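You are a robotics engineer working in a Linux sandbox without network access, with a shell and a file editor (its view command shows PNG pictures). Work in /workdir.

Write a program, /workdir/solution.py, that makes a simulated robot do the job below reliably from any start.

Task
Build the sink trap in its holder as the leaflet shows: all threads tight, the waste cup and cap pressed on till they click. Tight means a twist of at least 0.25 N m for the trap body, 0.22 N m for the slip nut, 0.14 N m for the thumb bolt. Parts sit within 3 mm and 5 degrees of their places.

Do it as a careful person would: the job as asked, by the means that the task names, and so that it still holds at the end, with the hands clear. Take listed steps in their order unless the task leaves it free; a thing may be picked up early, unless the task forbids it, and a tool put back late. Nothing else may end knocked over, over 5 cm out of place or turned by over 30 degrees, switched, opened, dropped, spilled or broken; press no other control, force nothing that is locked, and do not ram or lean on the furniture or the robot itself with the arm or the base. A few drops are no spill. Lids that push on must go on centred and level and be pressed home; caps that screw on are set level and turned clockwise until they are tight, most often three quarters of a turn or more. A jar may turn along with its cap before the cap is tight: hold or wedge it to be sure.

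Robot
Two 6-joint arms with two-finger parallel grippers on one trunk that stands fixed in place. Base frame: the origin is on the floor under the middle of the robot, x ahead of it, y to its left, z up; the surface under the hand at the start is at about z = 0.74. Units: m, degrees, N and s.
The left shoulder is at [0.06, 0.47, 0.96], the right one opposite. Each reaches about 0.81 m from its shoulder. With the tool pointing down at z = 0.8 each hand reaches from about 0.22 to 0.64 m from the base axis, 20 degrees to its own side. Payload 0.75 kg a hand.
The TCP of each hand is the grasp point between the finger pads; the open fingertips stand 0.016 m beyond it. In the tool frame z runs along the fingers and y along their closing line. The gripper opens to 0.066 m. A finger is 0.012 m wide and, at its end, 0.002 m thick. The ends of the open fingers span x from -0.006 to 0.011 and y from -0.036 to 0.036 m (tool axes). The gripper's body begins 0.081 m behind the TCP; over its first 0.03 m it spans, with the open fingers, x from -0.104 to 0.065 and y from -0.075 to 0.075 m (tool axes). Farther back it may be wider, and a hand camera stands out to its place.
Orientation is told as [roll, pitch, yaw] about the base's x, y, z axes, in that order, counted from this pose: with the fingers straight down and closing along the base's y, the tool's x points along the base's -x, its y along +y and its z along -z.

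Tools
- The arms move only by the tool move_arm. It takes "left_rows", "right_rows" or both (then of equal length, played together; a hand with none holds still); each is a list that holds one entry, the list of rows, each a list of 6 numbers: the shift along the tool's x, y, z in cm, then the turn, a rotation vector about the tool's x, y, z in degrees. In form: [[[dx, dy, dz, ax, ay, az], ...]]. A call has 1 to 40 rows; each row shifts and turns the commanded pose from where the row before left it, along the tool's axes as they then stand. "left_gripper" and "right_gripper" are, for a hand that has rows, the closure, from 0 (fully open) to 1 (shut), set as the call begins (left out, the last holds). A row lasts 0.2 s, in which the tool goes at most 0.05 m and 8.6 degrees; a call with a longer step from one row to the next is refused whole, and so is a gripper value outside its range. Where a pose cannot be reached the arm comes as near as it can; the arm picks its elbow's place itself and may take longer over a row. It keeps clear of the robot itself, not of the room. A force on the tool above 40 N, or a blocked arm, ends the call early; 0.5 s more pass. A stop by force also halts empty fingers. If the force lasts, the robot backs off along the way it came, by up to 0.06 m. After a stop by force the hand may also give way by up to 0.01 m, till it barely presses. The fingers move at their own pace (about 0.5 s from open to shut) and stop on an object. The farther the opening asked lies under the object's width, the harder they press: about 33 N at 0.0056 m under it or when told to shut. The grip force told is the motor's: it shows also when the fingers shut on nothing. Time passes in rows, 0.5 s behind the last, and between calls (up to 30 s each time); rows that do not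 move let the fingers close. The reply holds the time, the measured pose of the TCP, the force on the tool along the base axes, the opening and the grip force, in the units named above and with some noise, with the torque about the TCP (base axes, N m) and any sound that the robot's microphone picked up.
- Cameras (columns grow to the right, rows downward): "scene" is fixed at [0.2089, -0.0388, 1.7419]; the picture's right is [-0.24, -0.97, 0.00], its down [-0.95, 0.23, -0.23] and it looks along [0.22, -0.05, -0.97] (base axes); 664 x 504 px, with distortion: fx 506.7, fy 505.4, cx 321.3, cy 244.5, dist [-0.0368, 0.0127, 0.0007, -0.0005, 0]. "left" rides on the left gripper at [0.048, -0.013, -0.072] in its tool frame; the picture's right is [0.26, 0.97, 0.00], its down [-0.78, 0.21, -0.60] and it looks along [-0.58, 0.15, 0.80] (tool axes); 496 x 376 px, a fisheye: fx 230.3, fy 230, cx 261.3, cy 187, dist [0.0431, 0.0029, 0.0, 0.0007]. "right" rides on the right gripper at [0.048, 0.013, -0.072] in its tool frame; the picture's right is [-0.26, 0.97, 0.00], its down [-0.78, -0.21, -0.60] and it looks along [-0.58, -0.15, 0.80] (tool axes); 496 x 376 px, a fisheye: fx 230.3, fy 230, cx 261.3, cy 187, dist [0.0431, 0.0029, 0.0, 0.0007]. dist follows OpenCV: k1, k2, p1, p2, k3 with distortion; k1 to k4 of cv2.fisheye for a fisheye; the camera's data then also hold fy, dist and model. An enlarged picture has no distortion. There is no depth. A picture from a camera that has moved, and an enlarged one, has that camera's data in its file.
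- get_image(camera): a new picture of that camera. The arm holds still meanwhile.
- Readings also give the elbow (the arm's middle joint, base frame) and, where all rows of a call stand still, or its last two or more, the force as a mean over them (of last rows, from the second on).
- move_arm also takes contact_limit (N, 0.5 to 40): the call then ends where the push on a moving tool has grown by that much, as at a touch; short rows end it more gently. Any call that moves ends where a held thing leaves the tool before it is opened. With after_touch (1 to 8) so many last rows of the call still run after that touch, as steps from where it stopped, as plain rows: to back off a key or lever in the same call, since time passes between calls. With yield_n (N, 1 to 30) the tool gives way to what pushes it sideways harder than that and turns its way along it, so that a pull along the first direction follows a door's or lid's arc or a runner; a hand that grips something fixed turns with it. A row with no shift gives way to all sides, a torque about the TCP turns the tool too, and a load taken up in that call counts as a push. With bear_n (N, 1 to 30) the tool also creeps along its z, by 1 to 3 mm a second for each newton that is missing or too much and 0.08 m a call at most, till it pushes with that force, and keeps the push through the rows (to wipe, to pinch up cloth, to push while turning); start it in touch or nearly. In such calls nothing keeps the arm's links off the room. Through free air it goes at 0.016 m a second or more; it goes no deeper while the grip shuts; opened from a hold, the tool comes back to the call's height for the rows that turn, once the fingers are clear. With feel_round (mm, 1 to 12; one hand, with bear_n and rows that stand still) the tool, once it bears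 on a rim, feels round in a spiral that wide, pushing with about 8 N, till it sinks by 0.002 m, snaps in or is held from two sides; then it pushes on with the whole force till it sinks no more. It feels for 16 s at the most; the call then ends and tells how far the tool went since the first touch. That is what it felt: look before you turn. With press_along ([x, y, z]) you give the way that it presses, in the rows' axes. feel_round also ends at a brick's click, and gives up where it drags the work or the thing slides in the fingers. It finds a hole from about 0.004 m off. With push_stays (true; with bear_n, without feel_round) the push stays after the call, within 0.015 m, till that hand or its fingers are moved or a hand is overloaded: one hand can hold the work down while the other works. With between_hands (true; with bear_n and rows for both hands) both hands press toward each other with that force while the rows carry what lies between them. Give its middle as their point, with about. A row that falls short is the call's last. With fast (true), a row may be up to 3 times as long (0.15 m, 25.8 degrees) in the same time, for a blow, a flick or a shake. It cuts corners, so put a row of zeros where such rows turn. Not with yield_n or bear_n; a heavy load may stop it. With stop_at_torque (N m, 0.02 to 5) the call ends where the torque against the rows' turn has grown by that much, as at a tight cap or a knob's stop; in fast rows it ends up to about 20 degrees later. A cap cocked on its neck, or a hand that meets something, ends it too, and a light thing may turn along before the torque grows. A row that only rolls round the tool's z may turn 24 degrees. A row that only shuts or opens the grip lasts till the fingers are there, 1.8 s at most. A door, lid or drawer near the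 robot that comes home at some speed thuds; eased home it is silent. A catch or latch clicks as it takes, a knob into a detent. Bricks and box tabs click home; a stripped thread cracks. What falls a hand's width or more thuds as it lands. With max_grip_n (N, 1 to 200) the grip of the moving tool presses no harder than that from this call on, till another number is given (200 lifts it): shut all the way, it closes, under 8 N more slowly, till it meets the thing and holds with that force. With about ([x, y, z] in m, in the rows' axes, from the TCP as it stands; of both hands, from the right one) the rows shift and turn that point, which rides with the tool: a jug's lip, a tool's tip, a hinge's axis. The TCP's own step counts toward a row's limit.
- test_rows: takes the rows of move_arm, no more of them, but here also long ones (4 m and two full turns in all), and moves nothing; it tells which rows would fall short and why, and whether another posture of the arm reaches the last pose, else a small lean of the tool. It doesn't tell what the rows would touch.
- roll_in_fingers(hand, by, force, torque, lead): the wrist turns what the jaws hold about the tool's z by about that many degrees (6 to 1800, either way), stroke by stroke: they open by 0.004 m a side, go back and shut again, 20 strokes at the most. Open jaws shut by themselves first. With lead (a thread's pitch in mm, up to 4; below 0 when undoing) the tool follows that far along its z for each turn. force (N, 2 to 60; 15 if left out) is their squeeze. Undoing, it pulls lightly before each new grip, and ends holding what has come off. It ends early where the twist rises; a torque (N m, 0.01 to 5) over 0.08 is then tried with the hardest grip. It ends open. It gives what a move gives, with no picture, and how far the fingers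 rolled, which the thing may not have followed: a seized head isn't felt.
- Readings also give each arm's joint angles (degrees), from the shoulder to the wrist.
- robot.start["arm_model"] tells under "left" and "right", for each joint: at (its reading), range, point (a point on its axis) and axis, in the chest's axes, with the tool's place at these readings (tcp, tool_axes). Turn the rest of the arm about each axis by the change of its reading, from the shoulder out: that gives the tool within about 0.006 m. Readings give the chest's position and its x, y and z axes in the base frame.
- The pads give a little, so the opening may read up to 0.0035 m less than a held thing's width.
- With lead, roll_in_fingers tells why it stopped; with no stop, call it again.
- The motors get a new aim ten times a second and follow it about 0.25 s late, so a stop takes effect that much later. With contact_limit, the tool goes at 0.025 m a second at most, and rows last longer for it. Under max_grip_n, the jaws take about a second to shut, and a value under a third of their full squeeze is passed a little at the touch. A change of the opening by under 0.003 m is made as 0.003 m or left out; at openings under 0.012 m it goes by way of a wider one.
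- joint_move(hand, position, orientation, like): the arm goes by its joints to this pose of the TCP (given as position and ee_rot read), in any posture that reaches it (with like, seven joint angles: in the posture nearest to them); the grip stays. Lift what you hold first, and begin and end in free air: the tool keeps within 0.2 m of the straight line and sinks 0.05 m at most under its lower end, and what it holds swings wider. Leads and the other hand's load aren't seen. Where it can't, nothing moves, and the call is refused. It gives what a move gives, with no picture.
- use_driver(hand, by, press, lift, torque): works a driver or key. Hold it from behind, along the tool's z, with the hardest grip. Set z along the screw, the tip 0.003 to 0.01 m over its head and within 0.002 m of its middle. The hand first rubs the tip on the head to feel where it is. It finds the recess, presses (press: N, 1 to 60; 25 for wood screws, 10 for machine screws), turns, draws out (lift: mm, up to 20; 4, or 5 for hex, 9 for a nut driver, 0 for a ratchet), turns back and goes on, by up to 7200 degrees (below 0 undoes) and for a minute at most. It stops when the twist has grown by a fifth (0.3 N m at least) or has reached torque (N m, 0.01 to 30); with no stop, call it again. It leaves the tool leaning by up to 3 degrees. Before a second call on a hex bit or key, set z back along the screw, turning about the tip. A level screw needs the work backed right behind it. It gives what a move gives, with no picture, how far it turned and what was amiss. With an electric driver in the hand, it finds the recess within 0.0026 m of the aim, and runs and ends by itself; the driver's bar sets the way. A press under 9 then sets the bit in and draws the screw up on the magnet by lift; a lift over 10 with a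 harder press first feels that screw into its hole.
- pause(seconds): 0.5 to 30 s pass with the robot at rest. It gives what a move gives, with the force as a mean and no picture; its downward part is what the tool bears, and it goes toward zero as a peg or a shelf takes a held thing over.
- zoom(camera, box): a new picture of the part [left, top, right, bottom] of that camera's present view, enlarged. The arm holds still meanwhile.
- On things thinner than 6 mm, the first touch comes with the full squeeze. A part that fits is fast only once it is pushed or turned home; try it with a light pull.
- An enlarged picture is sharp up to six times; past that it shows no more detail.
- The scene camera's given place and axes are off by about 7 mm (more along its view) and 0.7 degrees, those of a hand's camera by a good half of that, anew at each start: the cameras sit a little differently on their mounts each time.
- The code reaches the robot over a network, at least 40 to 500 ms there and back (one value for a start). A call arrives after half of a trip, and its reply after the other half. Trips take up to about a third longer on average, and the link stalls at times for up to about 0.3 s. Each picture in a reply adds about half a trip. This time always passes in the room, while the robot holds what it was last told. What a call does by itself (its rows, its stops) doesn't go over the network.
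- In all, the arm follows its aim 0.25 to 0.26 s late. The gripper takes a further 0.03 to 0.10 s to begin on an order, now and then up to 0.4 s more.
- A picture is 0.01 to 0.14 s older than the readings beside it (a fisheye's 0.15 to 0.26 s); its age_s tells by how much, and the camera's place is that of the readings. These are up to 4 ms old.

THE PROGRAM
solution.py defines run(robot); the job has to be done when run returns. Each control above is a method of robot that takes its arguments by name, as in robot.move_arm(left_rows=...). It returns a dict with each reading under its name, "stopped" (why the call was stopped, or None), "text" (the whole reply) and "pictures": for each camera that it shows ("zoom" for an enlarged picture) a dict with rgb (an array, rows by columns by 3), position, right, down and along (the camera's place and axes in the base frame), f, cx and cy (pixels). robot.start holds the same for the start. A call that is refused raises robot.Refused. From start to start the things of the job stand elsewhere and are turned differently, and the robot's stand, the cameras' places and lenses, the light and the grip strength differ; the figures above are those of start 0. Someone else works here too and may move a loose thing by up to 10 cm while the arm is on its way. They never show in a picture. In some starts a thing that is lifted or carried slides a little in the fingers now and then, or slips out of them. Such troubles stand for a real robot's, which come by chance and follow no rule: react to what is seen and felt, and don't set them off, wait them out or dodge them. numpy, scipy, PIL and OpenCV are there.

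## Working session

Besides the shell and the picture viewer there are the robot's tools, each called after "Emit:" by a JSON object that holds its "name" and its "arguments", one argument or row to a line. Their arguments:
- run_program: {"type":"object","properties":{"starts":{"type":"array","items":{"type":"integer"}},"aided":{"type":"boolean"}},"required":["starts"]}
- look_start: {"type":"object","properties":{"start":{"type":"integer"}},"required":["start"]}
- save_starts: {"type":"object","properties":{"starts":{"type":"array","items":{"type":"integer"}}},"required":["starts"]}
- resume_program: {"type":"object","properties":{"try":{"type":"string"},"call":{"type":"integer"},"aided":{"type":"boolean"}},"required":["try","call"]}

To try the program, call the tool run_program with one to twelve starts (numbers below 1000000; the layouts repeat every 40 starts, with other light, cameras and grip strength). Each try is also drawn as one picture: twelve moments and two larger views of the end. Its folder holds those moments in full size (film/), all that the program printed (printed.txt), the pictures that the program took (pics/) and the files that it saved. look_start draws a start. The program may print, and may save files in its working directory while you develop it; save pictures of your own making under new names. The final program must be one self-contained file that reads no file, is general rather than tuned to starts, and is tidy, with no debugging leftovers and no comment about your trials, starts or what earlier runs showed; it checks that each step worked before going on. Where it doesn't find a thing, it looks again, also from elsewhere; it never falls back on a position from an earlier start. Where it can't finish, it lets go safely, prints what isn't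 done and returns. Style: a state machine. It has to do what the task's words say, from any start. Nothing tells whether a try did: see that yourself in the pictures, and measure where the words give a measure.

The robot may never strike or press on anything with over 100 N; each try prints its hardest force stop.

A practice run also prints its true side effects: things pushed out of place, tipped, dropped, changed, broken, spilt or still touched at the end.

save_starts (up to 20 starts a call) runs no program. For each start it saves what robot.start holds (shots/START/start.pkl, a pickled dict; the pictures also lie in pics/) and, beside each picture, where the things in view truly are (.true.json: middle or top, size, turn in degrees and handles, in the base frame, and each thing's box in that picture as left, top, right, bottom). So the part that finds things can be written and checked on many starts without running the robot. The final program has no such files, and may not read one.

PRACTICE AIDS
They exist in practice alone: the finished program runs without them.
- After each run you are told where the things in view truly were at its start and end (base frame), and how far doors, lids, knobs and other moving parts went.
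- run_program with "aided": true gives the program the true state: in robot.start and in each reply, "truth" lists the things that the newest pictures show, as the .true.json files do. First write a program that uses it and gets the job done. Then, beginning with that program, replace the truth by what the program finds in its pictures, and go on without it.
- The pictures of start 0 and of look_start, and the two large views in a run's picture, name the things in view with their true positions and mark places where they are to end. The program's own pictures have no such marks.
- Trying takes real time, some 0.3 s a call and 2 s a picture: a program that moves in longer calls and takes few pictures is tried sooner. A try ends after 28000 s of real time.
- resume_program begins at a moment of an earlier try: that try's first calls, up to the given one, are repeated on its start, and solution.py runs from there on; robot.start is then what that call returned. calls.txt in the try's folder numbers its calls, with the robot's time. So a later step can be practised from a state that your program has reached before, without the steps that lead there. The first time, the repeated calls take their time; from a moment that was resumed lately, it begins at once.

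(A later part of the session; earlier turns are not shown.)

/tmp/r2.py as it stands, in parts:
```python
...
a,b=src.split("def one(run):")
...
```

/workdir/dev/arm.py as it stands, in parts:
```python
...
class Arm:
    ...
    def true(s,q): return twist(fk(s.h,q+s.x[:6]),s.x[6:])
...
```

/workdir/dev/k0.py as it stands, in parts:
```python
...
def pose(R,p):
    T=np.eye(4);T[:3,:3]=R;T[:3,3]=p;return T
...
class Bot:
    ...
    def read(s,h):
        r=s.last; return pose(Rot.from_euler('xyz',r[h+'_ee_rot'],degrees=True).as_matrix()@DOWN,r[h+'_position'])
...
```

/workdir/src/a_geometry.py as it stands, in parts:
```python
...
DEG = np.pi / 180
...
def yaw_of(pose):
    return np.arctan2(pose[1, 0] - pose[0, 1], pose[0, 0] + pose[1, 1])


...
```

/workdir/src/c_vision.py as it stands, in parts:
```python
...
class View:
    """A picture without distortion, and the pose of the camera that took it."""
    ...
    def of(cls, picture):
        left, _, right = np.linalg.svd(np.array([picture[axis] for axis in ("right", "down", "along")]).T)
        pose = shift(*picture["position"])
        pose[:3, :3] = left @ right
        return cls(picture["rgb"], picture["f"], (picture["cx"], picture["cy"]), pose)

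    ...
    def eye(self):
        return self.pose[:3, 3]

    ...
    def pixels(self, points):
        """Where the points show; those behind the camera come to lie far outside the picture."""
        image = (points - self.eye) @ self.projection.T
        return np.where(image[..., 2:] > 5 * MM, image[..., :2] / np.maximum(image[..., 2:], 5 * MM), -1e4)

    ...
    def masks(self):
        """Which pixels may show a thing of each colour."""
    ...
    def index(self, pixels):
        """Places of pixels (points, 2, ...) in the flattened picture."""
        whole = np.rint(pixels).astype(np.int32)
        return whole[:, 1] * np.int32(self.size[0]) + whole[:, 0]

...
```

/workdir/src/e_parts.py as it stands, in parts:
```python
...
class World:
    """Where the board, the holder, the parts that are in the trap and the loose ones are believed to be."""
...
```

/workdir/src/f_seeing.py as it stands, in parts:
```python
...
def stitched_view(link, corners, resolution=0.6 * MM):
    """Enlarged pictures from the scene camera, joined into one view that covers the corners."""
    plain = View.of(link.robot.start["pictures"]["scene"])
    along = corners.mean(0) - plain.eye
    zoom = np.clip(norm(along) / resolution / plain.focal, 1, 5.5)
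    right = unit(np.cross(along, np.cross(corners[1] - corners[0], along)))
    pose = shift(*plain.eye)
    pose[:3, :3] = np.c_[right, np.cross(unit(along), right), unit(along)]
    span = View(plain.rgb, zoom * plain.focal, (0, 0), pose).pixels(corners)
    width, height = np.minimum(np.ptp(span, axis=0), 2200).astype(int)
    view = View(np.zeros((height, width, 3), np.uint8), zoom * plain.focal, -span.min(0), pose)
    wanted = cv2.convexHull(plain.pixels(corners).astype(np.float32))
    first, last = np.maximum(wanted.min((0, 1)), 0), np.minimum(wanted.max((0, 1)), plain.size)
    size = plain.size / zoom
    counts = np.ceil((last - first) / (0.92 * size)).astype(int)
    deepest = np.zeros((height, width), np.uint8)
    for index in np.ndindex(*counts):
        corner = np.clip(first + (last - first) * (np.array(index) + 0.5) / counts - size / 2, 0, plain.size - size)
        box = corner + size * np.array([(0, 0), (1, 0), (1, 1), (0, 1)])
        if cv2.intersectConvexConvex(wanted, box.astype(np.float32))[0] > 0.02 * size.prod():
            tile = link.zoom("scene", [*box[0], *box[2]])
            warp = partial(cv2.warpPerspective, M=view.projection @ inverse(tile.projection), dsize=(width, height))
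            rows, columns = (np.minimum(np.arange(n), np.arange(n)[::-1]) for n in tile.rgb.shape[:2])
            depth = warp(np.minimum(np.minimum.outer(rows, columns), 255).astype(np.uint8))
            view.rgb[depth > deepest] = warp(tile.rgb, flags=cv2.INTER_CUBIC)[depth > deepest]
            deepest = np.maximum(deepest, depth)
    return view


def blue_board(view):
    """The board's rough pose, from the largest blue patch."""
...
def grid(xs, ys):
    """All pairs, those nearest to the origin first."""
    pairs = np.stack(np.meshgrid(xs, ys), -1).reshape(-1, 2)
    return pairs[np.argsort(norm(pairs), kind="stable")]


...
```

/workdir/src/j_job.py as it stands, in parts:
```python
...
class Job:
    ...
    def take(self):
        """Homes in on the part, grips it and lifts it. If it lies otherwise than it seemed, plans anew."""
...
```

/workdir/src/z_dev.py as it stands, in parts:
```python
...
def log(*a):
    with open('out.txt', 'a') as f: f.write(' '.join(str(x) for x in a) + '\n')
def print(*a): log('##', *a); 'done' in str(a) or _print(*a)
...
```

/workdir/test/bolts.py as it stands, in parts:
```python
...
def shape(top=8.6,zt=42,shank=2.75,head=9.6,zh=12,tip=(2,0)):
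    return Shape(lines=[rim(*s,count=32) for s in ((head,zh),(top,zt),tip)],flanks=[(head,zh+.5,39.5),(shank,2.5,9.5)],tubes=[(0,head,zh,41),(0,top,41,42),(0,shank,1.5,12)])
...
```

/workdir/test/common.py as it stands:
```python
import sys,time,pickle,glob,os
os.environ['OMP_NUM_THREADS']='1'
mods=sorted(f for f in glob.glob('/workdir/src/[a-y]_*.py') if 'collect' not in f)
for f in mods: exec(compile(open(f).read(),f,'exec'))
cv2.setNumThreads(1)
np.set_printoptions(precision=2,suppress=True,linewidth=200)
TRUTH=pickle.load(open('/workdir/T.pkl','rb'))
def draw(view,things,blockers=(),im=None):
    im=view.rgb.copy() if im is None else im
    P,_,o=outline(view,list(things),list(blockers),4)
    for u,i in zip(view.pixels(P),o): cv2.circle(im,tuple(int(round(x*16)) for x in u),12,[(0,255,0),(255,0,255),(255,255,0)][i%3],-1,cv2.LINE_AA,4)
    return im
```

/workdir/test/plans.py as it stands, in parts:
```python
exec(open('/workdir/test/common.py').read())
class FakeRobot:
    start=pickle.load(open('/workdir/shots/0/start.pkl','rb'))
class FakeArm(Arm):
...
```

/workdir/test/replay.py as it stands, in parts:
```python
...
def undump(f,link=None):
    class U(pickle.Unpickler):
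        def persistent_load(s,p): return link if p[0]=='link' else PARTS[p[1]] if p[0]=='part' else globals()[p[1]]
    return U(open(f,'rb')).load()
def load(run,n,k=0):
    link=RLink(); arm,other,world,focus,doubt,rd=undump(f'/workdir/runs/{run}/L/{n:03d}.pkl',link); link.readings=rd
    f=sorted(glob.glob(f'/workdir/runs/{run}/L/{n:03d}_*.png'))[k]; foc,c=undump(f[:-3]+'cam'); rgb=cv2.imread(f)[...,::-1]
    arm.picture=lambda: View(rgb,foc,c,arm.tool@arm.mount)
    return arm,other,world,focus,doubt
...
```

Emit:
{"name": "run_program", "arguments": {
  "starts": [2,14,19,31,1,6,10,18,21,25,27,36],
  "aided": true
}}

```text
start 2: the program ran to its end; ended at 1723 s after 918 calls; force stops 0; side effects: none; picture: runs/036_start2/film.png
truly, at the start (base frame, m): sediment cup middle [0.603, 0.11, 0.776], turned -90.0 degrees; sealing ring middle [0.508, 0.11, 0.757], turned -90.0 degrees; dip tube middle [0.396, 0.191, 0.795], turned 28.0 degrees; red washer middle [0.394, -0.062, 0.751], turned 34.0 degrees; sealing ring middle [0.508, -0.14, 0.757], turned -90.0 degrees; waste strainer middle [0.599, -0.272, 0.756], turned 28.0 degrees; trap body middle [0.588, 0.205, 0.782], turned -90.0 degrees; slip nut middle [0.405, 0.048, 0.758], turned -118.0 degrees; waste cup middle [0.603, -0.14, 0.768], turned -90.0 degrees; thumb bolt middle [0.381, -0.158, 0.758], turned 16.0 degrees; waste cap middle [0.369, -0.27, 0.753], turned -83.0 degrees; blue work board middle [0.518, -0.015, 0.751], turned -90.0 degrees; trap holder middle [0.553, -0.015, 0.762], turned -90.0 degrees
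truly, at the end (base frame, m): sediment cup middle [0.552, -0.015, 0.786], turned 180.0 degrees; sealing ring middle [0.551, -0.016, 0.804], turned -158.0 degrees; dip tube middle [0.552, -0.015, 0.886], turned -76.0 degrees; red washer middle [0.552, -0.015, 0.877], turned 85.0 degrees; sealing ring middle [0.552, -0.015, 0.959], turned -43.0 degrees; waste strainer middle [0.551, -0.015, 0.955], turned 90.0 degrees; trap body middle [0.537, -0.017, 0.84], turned -84.0 degrees; slip nut middle [0.552, -0.015, 0.875], turned -92.0 degrees; waste cup middle [0.552, -0.015, 0.94], turned -132.0 degrees; thumb bolt middle [0.552, -0.015, 0.958], turned -89.0 degrees; waste cap middle [0.552, -0.015, 0.977], turned 162.0 degrees
The sink trap is built.

start 14: the program ran to its end; ended at 1588 s after 791 calls; force stops 0; side effects: none; picture: runs/036_start14/film.png
truly, at the start (base frame, m): sediment cup middle [0.553, 0.01, 0.776], turned -90.0 degrees; sealing ring middle [0.458, 0.01, 0.757], turned -90.0 degrees; dip tube middle [0.357, 0.217, 0.756], turned 179.0 degrees; red washer middle [0.407, 0.09, 0.751], turned -84.0 degrees; sealing ring middle [0.458, -0.24, 0.757], turned -90.0 degrees; waste strainer middle [0.57, -0.366, 0.756], turned -33.0 degrees; trap body middle [0.562, 0.137, 0.776], turned 127.0 degrees; slip nut middle [0.361, -0.237, 0.758], turned 75.0 degrees; waste cup middle [0.553, -0.24, 0.768], turned -90.0 degrees; thumb bolt middle [0.435, 0.153, 0.758], turned 36.0 degrees; waste cap middle [0.366, -0.391, 0.752], turned -180.0 degrees; blue work board middle [0.468, -0.115, 0.751], turned -90.0 degrees; trap holder middle [0.503, -0.115, 0.762], turned -90.0 degrees
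truly, at the end (base frame, m): sediment cup middle [0.504, -0.114, 0.786], turned 180.0 degrees; sealing ring middle [0.503, -0.113, 0.804], turned -3.0 degrees; dip tube middle [0.504, -0.114, 0.886], turned 12.0 degrees; red washer middle [0.503, -0.114, 0.877], turned -164.0 degrees; sealing ring middle [0.504, -0.114, 0.959], turned -8.0 degrees; waste strainer middle [0.504, -0.115, 0.955], turned -15.0 degrees; trap body middle [0.489, -0.112, 0.84], turned -96.0 degrees; slip nut middle [0.504, -0.114, 0.875], turned -17.0 degrees; waste cup middle [0.504, -0.114, 0.94], turned 147.0 degrees; thumb bolt middle [0.504, -0.114, 0.958], turned -132.0 degrees; waste cap middle [0.504, -0.114, 0.977], turned -92.0 degrees
waste cap: the fingers closed to 0 mm on it
The sink trap is built.

start 19: the program ran to its end; ended at 1640 s after 610 calls; force stops 1, the hardest at 42 N; side effects: none; picture: runs/036_start19/film.png
truly, at the start (base frame, m): sediment cup middle [0.553, 0.01, 0.776], turned -90.0 degrees; sealing ring middle [0.458, 0.01, 0.757], turned -90.0 degrees; dip tube middle [0.386, 0.22, 0.756], turned -92.0 degrees; red washer middle [0.314, -0.026, 0.748], turned -54.0 degrees; sealing ring middle [0.458, -0.24, 0.757], turned -90.0 degrees; waste strainer middle [0.515, -0.333, 0.756], turned 119.0 degrees; trap body middle [0.525, 0.13, 0.776], turned -135.0 degrees; slip nut middle [0.379, -0.11, 0.758], turned -14.0 degrees; waste cup middle [0.553, -0.24, 0.768], turned -90.0 degrees; thumb bolt middle [0.313, -0.155, 0.75], turned -110.0 degrees; waste cap middle [0.378, -0.302, 0.755], turned 127.0 degrees; blue work board middle [0.468, -0.115, 0.751], turned -90.0 degrees; trap holder middle [0.503, -0.115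, 0.762], turned -90.0 degrees
truly, at the end (base frame, m): sediment cup middle [0.468, -0.122, 0.804], turned -110.0 degrees; sealing ring middle [0.447, -0.129, 0.794], turned 29.0 degrees; dip tube middle [0.386, 0.22, 0.756], turned -92.0 degrees; red washer middle [0.314, -0.025, 0.748], turned -53.0 degrees; sealing ring middle [0.468, -0.254, 0.755], turned -122.0 degrees; waste strainer middle [0.517, -0.331, 0.756], turned 119.0 degrees; trap body middle [0.413, -0.124, 0.776], turned -25.0 degrees; slip nut middle [0.368, -0.105, 0.758], turned -29.0 degrees; waste cup middle [0.554, -0.238, 0.768], turned -90.0 degrees; thumb bolt middle [0.313, -0.153, 0.75], turned -108.0 degrees; waste cap middle [0.38, -0.301, 0.755], turned 127.0 degrees
trap body: it is not seen to sit right
trap body: it is not seen to sit right
trap body: the right hand's camera does not see what it should
trap body: it is not seen to sit right
trap body: the right arm was stopped: stopped in row 7 (right hand): the force on the tool passed its limit at 42 N (the readings are from after the stop); the commanded pose is now the measured one
trap body: it is not seen to sit right
trap body: it is not seen to sit right
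trap body: the trap is not where it was
trap body: it is not seen to sit right
trap body: the fingers closed to 46 mm on it

start 31: the program ran to its end; ended at 1379 s after 717 calls; force stops 0; side effects: none; picture: runs/036_start31/film.png
truly, at the start (base frame, m): sediment cup middle [0.586, 0.018, 0.776], turned 94.0 degrees; sealing ring middle [0.508, 0.01, 0.757], turned -90.0 degrees; dip tube middle [0.403, 0.124, 0.795], turned -16.0 degrees; red washer middle [0.503, 0.113, 0.751], turned -142.0 degrees; sealing ring middle [0.508, -0.24, 0.757], turned -90.0 degrees; waste strainer middle [0.596, -0.36, 0.756], turned 166.0 degrees; trap body middle [0.594, 0.164, 0.774], turned 90.0 degrees; slip nut middle [0.395, -0.135, 0.758], turned -107.0 degrees; waste cup middle [0.603, -0.24, 0.768], turned -90.0 degrees; thumb bolt middle [0.515, -0.371, 0.758], turned 23.0 degrees; waste cap middle [0.44, -0.249, 0.755], turned -11.0 degrees; blue work board middle [0.518, -0.115, 0.751], turned -90.0 degrees; trap holder middle [0.553, -0.115, 0.762], turned -90.0 degrees
truly, at the end (base frame, m): sediment cup middle [0.554, -0.115, 0.786], turned 0.0 degrees; sealing ring middle [0.554, -0.115, 0.804], turned -33.0 degrees; dip tube middle [0.554, -0.115, 0.886], turned -69.0 degrees; red washer middle [0.554, -0.115, 0.877], turned 92.0 degrees; sealing ring middle [0.555, -0.115, 0.959], turned -42.0 degrees; waste strainer middle [0.555, -0.115, 0.955], turned -158.0 degrees; trap body middle [0.539, -0.113, 0.84], turned -98.0 degrees; slip nut middle [0.554, -0.115, 0.875], turned -17.0 degrees; waste cup middle [0.554, -0.115, 0.94], turned -179.0 degrees; thumb bolt middle [0.554, -0.115, 0.958], turned -163.0 degrees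; waste cap middle [0.554, -0.115, 0.977], turned -107.0 degrees
The sink trap is built.

start 1: the program ran to its end; ended at 1685 s after 841 calls; force stops 0; side effects: none; picture: runs/036_start1/film.png
truly, at the start (base frame, m): sediment cup middle [0.553, 0.11, 0.776], turned -90.0 degrees; sealing ring middle [0.458, 0.11, 0.757], turned -90.0 degrees; dip tube middle [0.439, 0.196, 0.795], turned -115.0 degrees; red washer middle [0.344, 0.243, 0.751], turned -177.0 degrees; sealing ring middle [0.458, -0.14, 0.757], turned -90.0 degrees; waste strainer middle [0.515, -0.238, 0.756], turned -28.0 degrees; trap body middle [0.524, 0.205, 0.776], turned 43.0 degrees; slip nut middle [0.345, 0.034, 0.758], turned -172.0 degrees; waste cup middle [0.553, -0.14, 0.768], turned -90.0 degrees; thumb bolt middle [0.357, -0.187, 0.758], turned 112.0 degrees; waste cap middle [0.382, -0.267, 0.755], turned 19.0 degrees; blue work board middle [0.468, -0.015, 0.751], turned -90.0 degrees; trap holder middle [0.503, -0.015, 0.762], turned -90.0 degrees
truly, at the end (base frame, m): sediment cup middle [0.504, -0.014, 0.786], turned -90.0 degrees; sealing ring middle [0.503, -0.015, 0.804], turned -173.0 degrees; dip tube middle [0.504, -0.015, 0.886], turned 102.0 degrees; red washer middle [0.504, -0.015, 0.877], turned -124.0 degrees; sealing ring middle [0.504, -0.015, 0.959], turned -13.0 degrees; waste strainer middle [0.504, -0.015, 0.955], turned 31.0 degrees; trap body middle [0.489, -0.013, 0.84], turned -96.0 degrees; slip nut middle [0.504, -0.014, 0.875], turned -91.0 degrees; waste cup middle [0.504, -0.015, 0.94], turned -133.0 degrees; thumb bolt middle [0.504, -0.015, 0.958], turned -125.0 degrees; waste cap middle [0.504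, -0.015, 0.977], turned 103.0 degrees
dip tube: it is not seen to sit right
The sink trap is built.

start 6: the program ran to its end; ended at 1413 s after 714 calls; force stops 0; side effects: none; picture: runs/036_start6/film.png
truly, at the start (base frame, m): sediment cup middle [0.484, 0.078, 0.776], turned 6.0 degrees; sealing ring middle [0.408, 0.06, 0.757], turned -90.0 degrees; dip tube middle [0.372, 0.155, 0.795], turned -94.0 degrees; red washer middle [0.271, 0.097, 0.749], turned -129.0 degrees; sealing ring middle [0.408, -0.19, 0.757], turned -90.0 degrees; waste strainer middle [0.473, -0.293, 0.756], turned -146.0 degrees; trap body middle [0.496, 0.182, 0.776], turned -30.0 degrees; slip nut middle [0.309, -0.012, 0.758], turned 47.0 degrees; waste cup middle [0.503, -0.19, 0.768], turned -90.0 degrees; thumb bolt middle [0.289, -0.334, 0.758], turned -18.0 degrees; waste cap middle [0.342, -0.211, 0.755], turned -172.0 degrees; trap holder middle [0.453, -0.065, 0.762], turned -90.0 degrees; blue work board middle [0.418, -0.065, 0.751], turned -90.0 degrees; sink trap leaflet middle [0.687, 0.006, 0.873], turned -86.0 degrees
truly, at the end (base frame, m): sediment cup middle [0.454, -0.066, 0.786], turned 0.0 degrees; sealing ring middle [0.455, -0.067, 0.804], turned -41.0 degrees; dip tube middle [0.454, -0.066, 0.886], turned 175.0 degrees; red washer middle [0.454, -0.066, 0.877], turned 178.0 degrees; sealing ring middle [0.454, -0.067, 0.959], turned 164.0 degrees; waste strainer middle [0.454, -0.067, 0.955], turned -85.0 degrees; trap body middle [0.439, -0.067, 0.84], turned -87.0 degrees; slip nut middle [0.454, -0.066, 0.875], turned 91.0 degrees; waste cup middle [0.454, -0.066, 0.94], turned 138.0 degrees; thumb bolt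 middle [0.454, -0.066, 0.958], turned -135.0 degrees; waste cap middle [0.454, -0.066, 0.977], turned 72.0 degrees
slip nut: it is not where it was
The sink trap is built.

start 10: the program ran to its end; ended at 101 s after 124 calls; force stops 0; side effects: none; picture: runs/036_start10/film.png
truly, at the start (base frame, m): sediment cup middle [0.503, 0.06, 0.776], turned -90.0 degrees; sealing ring middle [0.408, 0.06, 0.757], turned -90.0 degrees; dip tube middle [0.282, -0.102, 0.795], turned -84.0 degrees; red washer middle [0.267, 0.045, 0.749], turned 61.0 degrees; sealing ring middle [0.408, -0.19, 0.757], turned -90.0 degrees; waste strainer middle [0.48, -0.295, 0.756], turned 45.0 degrees; trap body middle [0.475, 0.155, 0.776], turned -58.0 degrees; slip nut middle [0.323, -0.02, 0.758], turned -90.0 degrees; waste cup middle [0.503, -0.19, 0.768], turned -90.0 degrees; thumb bolt middle [0.339, 0.134, 0.758], turned 89.0 degrees; waste cap middle [0.324, -0.25, 0.755], turned -169.0 degrees; blue work board middle [0.418, -0.065, 0.751], turned -90.0 degrees; trap holder middle [0.453, -0.065, 0.762], turned -90.0 degrees; sink trap leaflet middle [0.686, 0.01, 0.873], turned -89.0 degrees
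truly, at the end (base frame, m): sediment cup middle [0.503, 0.06, 0.776], turned -90.0 degrees; sealing ring middle [0.408, 0.06, 0.757], turned -90.0 degrees; dip tube middle [0.282, -0.102, 0.795], turned -84.0 degrees; red washer middle [0.267, 0.045, 0.749], turned 61.0 degrees; sealing ring middle [0.408, -0.19, 0.757], turned -90.0 degrees; waste strainer middle [0.48, -0.295, 0.756], turned 45.0 degrees; trap body middle [0.475, 0.155, 0.776], turned -58.0 degrees; slip nut middle [0.323, -0.02, 0.758], turned -90.0 degrees; waste cup middle [0.503, -0.19, 0.768], turned -90.0 degrees; thumb bolt middle [0.339, 0.134, 0.758], turned 89.0 degrees; waste cap middle [0.324, -0.25, 0.755], turned -169.0 degrees
sediment cup: the board's outline is not clear
sediment cup: the board's outline is not clear
sediment cup: the board's outline is not clear
sediment cup: the board's outline is not clear
sediment cup: the board's outline is not clear
sediment cup: the board's outline is not clear
sediment cup: the board's outline is not clear
sediment cup: the board's outline is not clear
sediment cup: the board's outline is not clear
sediment cup: the board's outline is not clear

start 18: the program ran to its end; ended at 1641 s after 871 calls; force stops 0; side effects: none; picture: runs/036_start18/film.png
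truly, at the start (base frame, m): sediment cup middle [0.558, 0.14, 0.776], turned 77.0 degrees; sealing ring middle [0.458, 0.11, 0.757], turned -90.0 degrees; dip tube middle [0.402, 0.318, 0.756], turned -178.0 degrees; red washer middle [0.323, 0.173, 0.75], turned -78.0 degrees; sealing ring middle [0.458, -0.14, 0.757], turned -90.0 degrees; waste strainer middle [0.53, -0.285, 0.755], turned -92.0 degrees; trap body middle [0.549, 0.265, 0.773], turned 74.0 degrees; slip nut middle [0.346, 0.238, 0.758], turned 91.0 degrees; waste cup middle [0.566, -0.2, 0.768], turned -125.0 degrees; thumb bolt middle [0.318, -0.129, 0.75], turned 98.0 degrees; waste cap middle [0.326, -0.294, 0.752], turned -38.0 degrees; blue work board middle [0.468, -0.015, 0.751], turned -90.0 degrees; trap holder middle [0.503, -0.015, 0.762], turned -90.0 degrees; sink trap leaflet middle [0.77, -0.047, 0.873], turned -84.0 degrees
truly, at the end (base frame, m): sediment cup middle [0.502, -0.016, 0.786], turned 90.0 degrees; sealing ring middle [0.502, -0.016, 0.804], turned -173.0 degrees; dip tube middle [0.503, -0.016, 0.886], turned -11.0 degrees; red washer middle [0.502, -0.016, 0.877], turned 16.0 degrees; sealing ring middle [0.503, -0.016, 0.959], turned -143.0 degrees; waste strainer middle [0.503, -0.017, 0.955], turned -9.0 degrees; trap body middle [0.487, -0.017, 0.84], turned -87.0 degrees; slip nut middle [0.502, -0.016, 0.875], turned -49.0 degrees; waste cup middle [0.503, -0.016, 0.94], turned -30.0 degrees; thumb bolt middle [0.503, -0.016, 0.958], turned -70.0 degrees; waste cap middle [0.503, -0.016, 0.977], turned 87.0 degrees
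The sink trap is built.

start 21: the program ran to its end; ended at 1379 s after 588 calls; force stops 0; side effects: none; picture: runs/036_start21/film.png
truly, at the start (base frame, m): sediment cup middle [0.553, 0.11, 0.776], turned -90.0 degrees; sealing ring middle [0.458, 0.11, 0.757], turned -90.0 degrees; dip tube middle [0.367, 0.243, 0.795], turned 51.0 degrees; red washer middle [0.323, -0.068, 0.75], turned -124.0 degrees; sealing ring middle [0.458, -0.14, 0.757], turned -90.0 degrees; waste strainer middle [0.567, -0.221, 0.756], turned -22.0 degrees; trap body middle [0.547, 0.215, 0.776], turned 8.0 degrees; slip nut middle [0.319, 0.076, 0.756], turned -153.0 degrees; waste cup middle [0.553, -0.14, 0.768], turned -90.0 degrees; thumb bolt middle [0.352, 0.164, 0.758], turned 8.0 degrees; waste cap middle [0.373, -0.204, 0.755], turned -56.0 degrees; blue work board middle [0.468, -0.015, 0.751], turned -90.0 degrees; trap holder middle [0.503, -0.015, 0.762], turned -90.0 degrees
truly, at the end (base frame, m): sediment cup middle [0.503, -0.015, 0.786], turned -92.0 degrees; sealing ring middle [0.503, -0.015, 0.804], turned -160.0 degrees; dip tube middle [0.503, -0.015, 0.886], turned 14.0 degrees; red washer middle [0.503, -0.015, 0.877], turned 140.0 degrees; sealing ring middle [0.458, -0.14, 0.757], turned -90.0 degrees; waste strainer middle [0.567, -0.221, 0.756], turned -22.0 degrees; trap body middle [0.488, -0.013, 0.84], turned -98.0 degrees; slip nut middle [0.503, -0.015, 0.875], turned 119.0 degrees; waste cup middle [0.553, -0.14, 0.768], turned -90.0 degrees; thumb bolt middle [0.355, 0.165, 0.758], turned 30.0 degrees; waste cap middle [0.373, -0.204, 0.755], turned -56.0 degrees
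sediment cup: it is not where it was
dip tube: it is not seen to sit right
dip tube: it is not seen to sit right
waste cup: no hand can take it from where it lies
waste cup: no hand can take it from where it lies
waste cup: no hand can take it from where it lies
waste cup: no hand can take it from where it lies
waste cup: no hand can take it from where it lies
waste cup: no hand can take it from where it lies
waste cup: no hand can take it from where it lies
waste cup: no hand can take it from where it lies
waste cup: no hand can take it from where it lies
waste cup: no hand can take it from where it lies

start 25: the program ran to its end; ended at 1496 s after 780 calls; force stops 0; side effects: none; picture: runs/036_start25/film.png
truly, at the start (base frame, m): sediment cup middle [0.58, 0.009, 0.776], turned 167.0 degrees; sealing ring middle [0.458, 0.01, 0.757], turned -90.0 degrees; dip tube middle [0.485, 0.217, 0.756], turned 1.0 degrees; red washer middle [0.451, 0.088, 0.751], turned 17.0 degrees; sealing ring middle [0.458, -0.24, 0.757], turned -90.0 degrees; waste strainer middle [0.673, -0.375, 0.748], turned 18.0 degrees; trap body middle [0.544, 0.166, 0.768], turned 119.0 degrees; slip nut middle [0.34, -0.078, 0.758], turned 20.0 degrees; waste cup middle [0.553, -0.24, 0.768], turned -90.0 degrees; thumb bolt middle [0.351, -0.25, 0.758], turned -93.0 degrees; waste cap middle [0.365, -0.392, 0.752], turned -119.0 degrees; blue work board middle [0.468, -0.115, 0.751], turned -90.0 degrees; trap holder middle [0.503, -0.115, 0.762], turned -90.0 degrees
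truly, at the end (base frame, m): sediment cup middle [0.504, -0.114, 0.786], turned -90.0 degrees; sealing ring middle [0.504, -0.114, 0.804], turned -10.0 degrees; dip tube middle [0.504, -0.114, 0.886], turned 136.0 degrees; red washer middle [0.504, -0.114, 0.877], turned 24.0 degrees; sealing ring middle [0.505, -0.114, 0.959], turned -75.0 degrees; waste strainer middle [0.504, -0.113, 0.955], turned 31.0 degrees; trap body middle [0.489, -0.112, 0.84], turned -100.0 degrees; slip nut middle [0.504, -0.114, 0.875], turned 120.0 degrees; waste cup middle [0.504, -0.114, 0.94], turned 146.0 degrees; thumb bolt middle [0.504, -0.114, 0.958], turned -140.0 degrees; waste cap middle [0.504, -0.114, 0.977], turned -57.0 degrees
sediment cup: the fingers closed to 55 mm on it
The sink trap is built.

start 27: the program ran to its end; ended at 1491 s after 775 calls; force stops 0; side effects: none; picture: runs/036_start27/film.png
truly, at the start (base frame, m): sediment cup middle [0.503, -0.04, 0.776], turned -90.0 degrees; sealing ring middle [0.408, -0.04, 0.757], turned -90.0 degrees; dip tube middle [0.396, 0.055, 0.795], turned -179.0 degrees; red washer middle [0.29, -0.186, 0.751], turned 180.0 degrees; sealing ring middle [0.408, -0.29, 0.757], turned -90.0 degrees; waste strainer middle [0.483, -0.434, 0.756], turned 169.0 degrees; trap body middle [0.481, 0.064, 0.776], turned 86.0 degrees; slip nut middle [0.303, 0.059, 0.758], turned 157.0 degrees; waste cup middle [0.502, -0.315, 0.768], turned 174.0 degrees; thumb bolt middle [0.348, -0.457, 0.75], turned -65.0 degrees; waste cap middle [0.311, -0.277, 0.755], turned -165.0 degrees; blue work board middle [0.418, -0.165, 0.751], turned -90.0 degrees; trap holder middle [0.453, -0.165, 0.762],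 turned -90.0 degrees; sink trap leaflet middle [0.7, -0.189, 0.873], turned -83.0 degrees
truly, at the end (base frame, m): sediment cup middle [0.453, -0.165, 0.786], turned -90.0 degrees; sealing ring middle [0.453, -0.164, 0.804], turned -133.0 degrees; dip tube middle [0.454, -0.165, 0.886], turned 53.0 degrees; red washer middle [0.453, -0.164, 0.877], turned 128.0 degrees; sealing ring middle [0.454, -0.165, 0.959], turned 123.0 degrees; waste strainer middle [0.454, -0.165, 0.955], turned 109.0 degrees; trap body middle [0.439, -0.162, 0.84], turned -99.0 degrees; slip nut middle [0.453, -0.165, 0.875], turned 11.0 degrees; waste cup middle [0.454, -0.165, 0.94], turned 8.0 degrees; thumb bolt middle [0.454, -0.165, 0.958], turned -81.0 degrees; waste cap middle [0.454, -0.165, 0.977], turned -154.0 degrees
thumb bolt: the right arm was stopped: stopped in row 3 (right hand): the held thing left the tool; the commanded pose is now the measured one
The sink trap is built.

start 36: the program ran to its end; ended at 1697 s after 748 calls; force stops 0; side effects: none; picture: runs/036_start36/film.png
truly, at the start (base frame, m): sediment cup middle [0.553, 0.01, 0.776], turned -90.0 degrees; sealing ring middle [0.458, 0.01, 0.757], turned -90.0 degrees; dip tube middle [0.347, -0.067, 0.795], turned 145.0 degrees; red washer middle [0.4, 0.084, 0.751], turned -14.0 degrees; sealing ring middle [0.458, -0.24, 0.757], turned -90.0 degrees; waste strainer middle [0.545, -0.365, 0.756], turned -60.0 degrees; trap body middle [0.538, 0.105, 0.782], turned -90.0 degrees; slip nut middle [0.317, -0.181, 0.756], turned -106.0 degrees; waste cup middle [0.553, -0.24, 0.768], turned -90.0 degrees; thumb bolt middle [0.398, -0.146, 0.758], turned 99.0 degrees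; waste cap middle [0.362, -0.312, 0.755], turned 56.0 degrees; blue work board middle [0.468, -0.115, 0.751], turned -90.0 degrees; trap holder middle [0.503, -0.115, 0.762], turned -90.0 degrees; sink trap leaflet middle [0.753, -0.173, 0.873], turned -85.0 degrees
truly, at the end (base frame, m): sediment cup middle [0.503, -0.115, 0.786], turned 179.0 degrees; sealing ring middle [0.503, -0.115, 0.804], turned -172.0 degrees; dip tube middle [0.504, -0.115, 0.886], turned 24.0 degrees; red washer middle [0.503, -0.115, 0.877], turned -9.0 degrees; sealing ring middle [0.504, -0.115, 0.959], turned -7.0 degrees; waste strainer middle [0.504, -0.116, 0.955], turned -38.0 degrees; trap body middle [0.488, -0.115, 0.84], turned -91.0 degrees; slip nut middle [0.503, -0.115, 0.875], turned 151.0 degrees; waste cup middle [0.504, -0.115, 0.94], turned 169.0 degrees; thumb bolt middle [0.504, -0.115, 0.958], turned -34.0 degrees; waste cap middle [0.504, -0.115, 0.977], turned 121.0 degrees
The sink trap is built.
```

```bash
cd /workdir; ls runs/036_start10/L; cat > /tmp/b.py <<'EOF'
exec(open('/workdir/test/replay.py').read())
f=sorted(glob.glob('/workdir/runs/036_start10/L/scene*.pkl'))[0]
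v=View(*undump(f)); w=World(); w.board.pose=blue_board(v); print(w.board.pose[:3,3],yaw_of(w.board.pose)/DEG,v.size)
im=draw(v,[w.board])
ps=sorted(glob.glob('/workdir/runs/036_start10/pics/*zoom*.png')); print(ps[:4])
z=cv2.imread(ps[2])[...,::-1]; vz=View(z,1,(0,0),np.eye(4)); m=np.dstack([vz.masks['blue']*255]*3).astype(np.uint8)
h=700; r=lambda a:cv2.resize(a,(int(a.shape[1]*h/a.shape[0]),h),interpolation=cv2.INTER_AREA)
cv2.imwrite('/tmp/m.png',np.hstack([r(im),r(z),r(m)])[...,::-1])
EOF
python3 /tmp/b.py
```

```text
job100.pkl
job112.pkl
job16.pkl
job28.pkl
job40.pkl
job52.pkl
job64.pkl
job76.pkl
job88.pkl
scene100.pkl
scene112.pkl
scene124.pkl
scene16.pkl
scene28.pkl
scene40.pkl
scene52.pkl
scene64.pkl
scene76.pkl
scene88.pkl
[0.4  0.04 0.75] 0.03191877148075402 [1530  869]
['/workdir/runs/036_start10/pics/002_zoom.png', '/workdir/runs/036_start10/pics/004_zoom.png', '/workdir/runs/036_start10/pics/008_zoom.png', '/workdir/runs/036_start10/pics/009_zoom.png']
```

View /tmp/m.png

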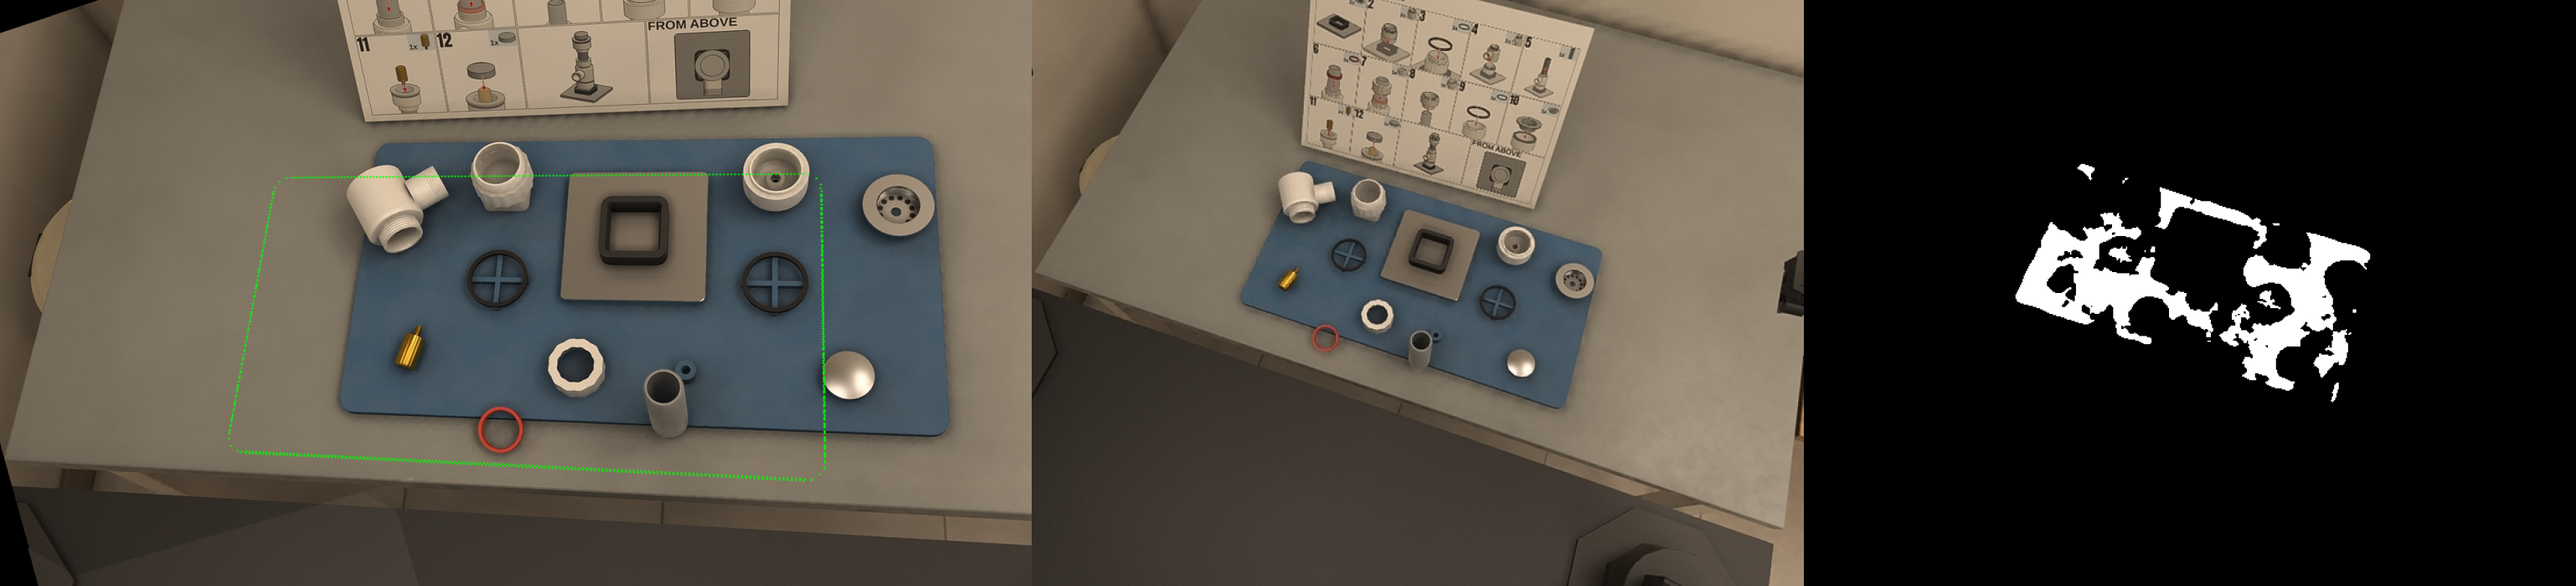

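Emit:
{"name": "save_starts", "arguments": {
  "starts": [200,201,202,203,204,205,206,207,208,209,210,211,212,213,214,215,216,217,218,219]
}}

```text
shots/200: start.pkl, pics/000_scene.true.json, pics/000_right.true.json, pics/000_left.true.json
shots/201: start.pkl, pics/000_scene.true.json, pics/000_right.true.json, pics/000_left.true.json
shots/202: start.pkl, pics/000_scene.true.json, pics/000_right.true.json, pics/000_left.true.json
shots/203: start.pkl, pics/000_scene.true.json, pics/000_right.true.json, pics/000_left.true.json
shots/204: start.pkl, pics/000_scene.true.json, pics/000_right.true.json, pics/000_left.true.json
shots/205: start.pkl, pics/000_scene.true.json, pics/000_right.true.json, pics/000_left.true.json
shots/206: start.pkl, pics/000_scene.true.json, pics/000_right.true.json, pics/000_left.true.json
shots/207: start.pkl, pics/000_scene.true.json, pics/000_right.true.json, pics/000_left.true.json
shots/208: start.pkl, pics/000_scene.true.json, pics/000_right.true.json, pics/000_left.true.json
shots/209: start.pkl, pics/000_scene.true.json, pics/000_right.true.json, pics/000_left.true.json
shots/210: start.pkl, pics/000_scene.true.json, pics/000_right.true.json, pics/000_left.true.json
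shots/211: start.pkl, pics/000_scene.true.json, pics/000_right.true.json, pics/000_left.true.json
shots/212: start.pkl, pics/000_scene.true.json, pics/000_right.true.json, pics/000_left.true.json
shots/213: start.pkl, pics/000_scene.true.json, pics/000_right.true.json, pics/000_left.true.json
shots/214: start.pkl, pics/000_scene.true.json, pics/000_right.true.json, pics/000_left.true.json
shots/215: start.pkl, pics/000_scene.true.json, pics/000_right.true.json, pics/000_left.true.json
shots/216: start.pkl, pics/000_scene.true.json, pics/000_right.true.json, pics/000_left.true.json
shots/217: start.pkl, pics/000_scene.true.json, pics/000_right.true.json, pics/000_left.true.json
shots/218: start.pkl, pics/000_scene.true.json, pics/000_right.true.json, pics/000_left.true.json
shots/219: start.pkl, pics/000_scene.true.json, pics/000_right.true.json, pics/000_left.true.json
```

Emit:
{"name": "save_starts", "arguments": {
  "starts": [220,221,222,223,224,225,226,227,228,229,230,231,232,233,234,235,236,237,238,239]
}}

```text
shots/220: start.pkl, pics/000_scene.true.json, pics/000_right.true.json, pics/000_left.true.json
shots/221: start.pkl, pics/000_scene.true.json, pics/000_right.true.json, pics/000_left.true.json
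shots/222: start.pkl, pics/000_scene.true.json, pics/000_right.true.json, pics/000_left.true.json
shots/223: start.pkl, pics/000_scene.true.json, pics/000_right.true.json, pics/000_left.true.json
shots/224: start.pkl, pics/000_scene.true.json, pics/000_right.true.json, pics/000_left.true.json
shots/225: start.pkl, pics/000_scene.true.json, pics/000_right.true.json, pics/000_left.true.json
shots/226: start.pkl, pics/000_scene.true.json, pics/000_right.true.json, pics/000_left.true.json
shots/227: start.pkl, pics/000_scene.true.json, pics/000_right.true.json, pics/000_left.true.json
shots/228: start.pkl, pics/000_scene.true.json, pics/000_right.true.json, pics/000_left.true.json
shots/229: start.pkl, pics/000_scene.true.json, pics/000_right.true.json, pics/000_left.true.json
shots/230: start.pkl, pics/000_scene.true.json, pics/000_right.true.json, pics/000_left.true.json
shots/231: start.pkl, pics/000_scene.true.json, pics/000_right.true.json, pics/000_left.true.json
shots/232: start.pkl, pics/000_scene.true.json, pics/000_right.true.json, pics/000_left.true.json
shots/233: start.pkl, pics/000_scene.true.json, pics/000_right.true.json, pics/000_left.true.json
shots/234: start.pkl, pics/000_scene.true.json, pics/000_right.true.json, pics/000_left.true.json
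shots/235: start.pkl, pics/000_scene.true.json, pics/000_right.true.json, pics/000_left.true.json
shots/236: start.pkl, pics/000_scene.true.json, pics/000_right.true.json, pics/000_left.true.json
shots/237: start.pkl, pics/000_scene.true.json, pics/000_right.true.json, pics/000_left.true.json
shots/238: start.pkl, pics/000_scene.true.json, pics/000_right.true.json, pics/000_left.true.json
shots/239: start.pkl, pics/000_scene.true.json, pics/000_right.true.json, pics/000_left.true.json
```

```bash
cd /workdir; ls shots | wc -l; ls shots/10 shots/10/pics; python3 -c "
import json;d=json.load(open('shots/10/pics/000_scene.true.json'));print(type(d)); print(str(d)[:700])"
```

```text
80
shots/10:
pics
start.pkl

shots/10/pics:
000_left.json
000_left.png
000_left.true.json
000_right.json
000_right.png
000_right.true.json
000_scene.json
000_scene.png
000_scene.true.json
<class 'dict'>
{'time_s': 0.0, 'things': [{'name': 'sediment cup', 'centre': [0.503, 0.06, 0.776], 'size': [0.056, 0.056, 0.056], 'yaw': -90.0, 'tilt': 0, 'foot_top_z': [0.748, 0.804], 'box': [274, 152, 304, 190]}, {'name': 'sealing ring', 'centre': [0.408, 0.06, 0.757], 'size': [0.056, 0.056, 0.004], 'yaw': -90.0, 'tilt': 0, 'foot_top_z': [0.755, 0.759], 'box': [257, 204, 288, 233]}, {'name': 'dip tube', 'centre': [0.282, -0.102, 0.795], 'size': [0.031, 0.031, 0.095], 'yaw': -84.0, 'tilt': 0, 'foot_top_z': [0.748, 0.843], 'box': [325, 284, 346, 318]}, {'name': 'red washer', 'centre': [0.267, 0.045, 0.749], 'size': [0.039, 0.039, 0.007], 'yaw': 61.0, 'tilt': 15, 'foot_top_z': [0.738, 0.759], 'box': [241, 2
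```

```bash
cd /workdir; cat > /tmp/c.py <<'EOF'
exec(open('/workdir/test/common.py').read())
import json
ss=sorted(int(s) for s in os.listdir('/workdir/shots')); ims=[]; R=[]
for s in ss:
    st=pickle.load(open(f'/workdir/shots/{s}/start.pkl','rb')); p=st['pictures']['scene']; v=View.of(p)
    T={t['name']:t for t in json.load(open(f'/workdir/shots/{s}/pics/000_scene.true.json'))['things']}; c=TRUTH[s%40]['trap holder']['centre']
    L=np.log(cv2.GaussianBlur(v.colours,(0,0),1.0)+6); br=L[...,2]-L[...,0]; gb=L[...,1]-L[...,2]; rg=L[...,0]-L[...,1]
    g=np.c_[grid(np.linspace(-.16,.09,20),np.linspace(-.25,.25,30))+c[:2],np.full(600,.748)]; i=v.index(v.pixels(g))
    t=np.c_[grid(np.linspace(-.16,.09,20),np.r_[np.linspace(-.4,-.3,8),np.linspace(.3,.4,8)])+c[:2],np.full(320,.74)]; j=v.index(v.pixels(t))
    R.append((s,np.percentile(br.take(i),75),np.median(br.take(j)),np.median(br),np.percentile(br,98),np.median(gb),np.median(rg),np.median(L[...,1].take(j))))
    ims.append(cv2.resize(p['rgb'],(200,152),interpolation=cv2.INTER_AREA))
R=np.array(R); print('s board table median p98 gb rg bright'); o=np.argsort(R[:,1]); print(R[o[:6]],R[o[-4:]],sep='\n'); print(R.min(0),R.max(0)); print((R[:,1]-R[:,3]).min(),(R[:,1]-R[:,3]).max(),(R[:,2]-R[:,3]).min(),(R[:,2]-R[:,3]).max())
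cv2.imwrite('/tmp/m.png',np.vstack([np.hstack(ims[i:i+10]) for i in range(0,80,10)])[...,::-1])
EOF
python3 /tmp/c.py
```

```text
Traceback (most recent call last):
  File "/tmp/c.py", line 10, in <module>
    R.append((s,np.percentile(br.take(i),75),np.median(br.take(j)),np.median(br),np.percentile(br,98),np.median(gb),np.median(rg),np.median(L[...,1].take(j))))
                                                       ~~~~~~~^^^
IndexError: index 337100 is out of bounds for axis 0 with size 334656
```

View /tmp/m.png

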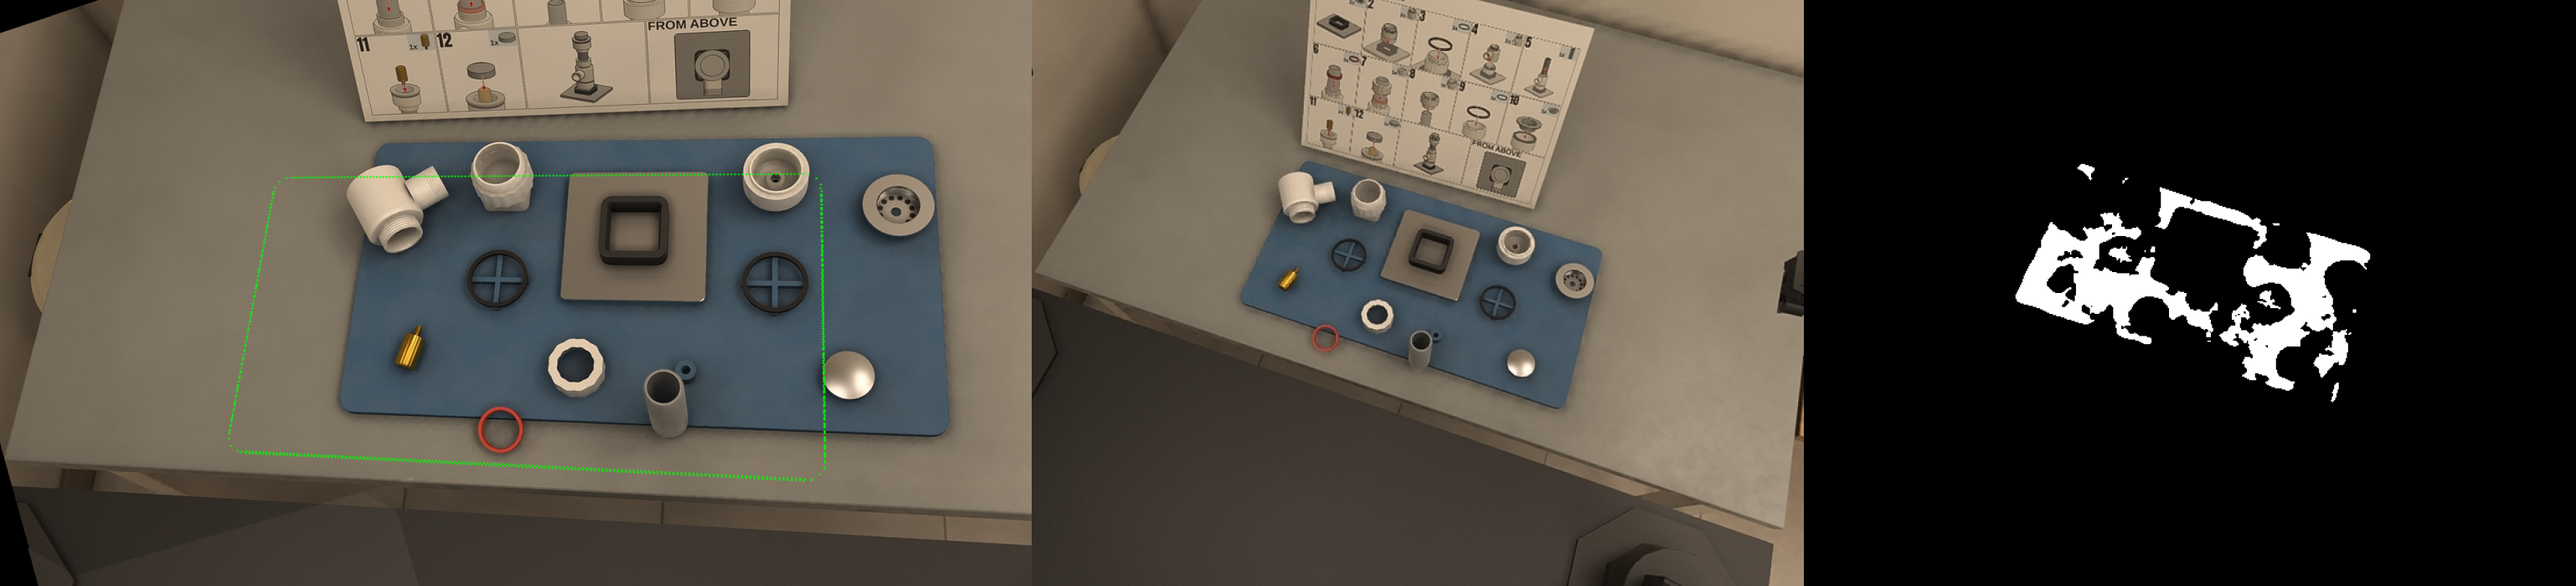

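```bash
cd /workdir; sed -i "s/j=v.index(v.pixels(t))/j=v.index(v.pixels(t)[v.shows(v.pixels(t))])/" /tmp/c.py; python3 /tmp/c.py
```

```text
s board table median p98 gb rg bright
[[ 16.     0.3   -0.24  -0.25   0.31   0.13   0.13   4.9 ]
 [ 10.     0.31  -0.25  -0.24   0.32   0.15   0.1    4.85]
 [ 17.     0.32  -0.22  -0.21   0.33   0.16   0.06   4.59]
 [222.     0.33  -0.22  -0.21   0.34   0.12   0.09   4.2 ]
 [  3.     0.34  -0.19  -0.19   0.35   0.12   0.08   4.89]
 [ 28.     0.35  -0.2   -0.21   0.35   0.15   0.06   4.8 ]]
[[200.     0.56   0.02   0.02   0.57   0.02  -0.04   4.22]
 [228.     0.59   0.05   0.04   0.59   0.    -0.04   4.98]
 [207.     0.64   0.1    0.1    0.66  -0.01  -0.09   4.72]
 [217.     0.92   0.36   0.36   0.93  -0.1   -0.25   4.91]]
[ 0.    0.3  -0.25 -0.25  0.31 -0.1  -0.25  3.99] [239.     0.92   0.36   0.36   0.93   0.16   0.13   5.14]
0.5085935592651367 0.6563509702682495 -0.008994698524475098 0.07353711128234863
```

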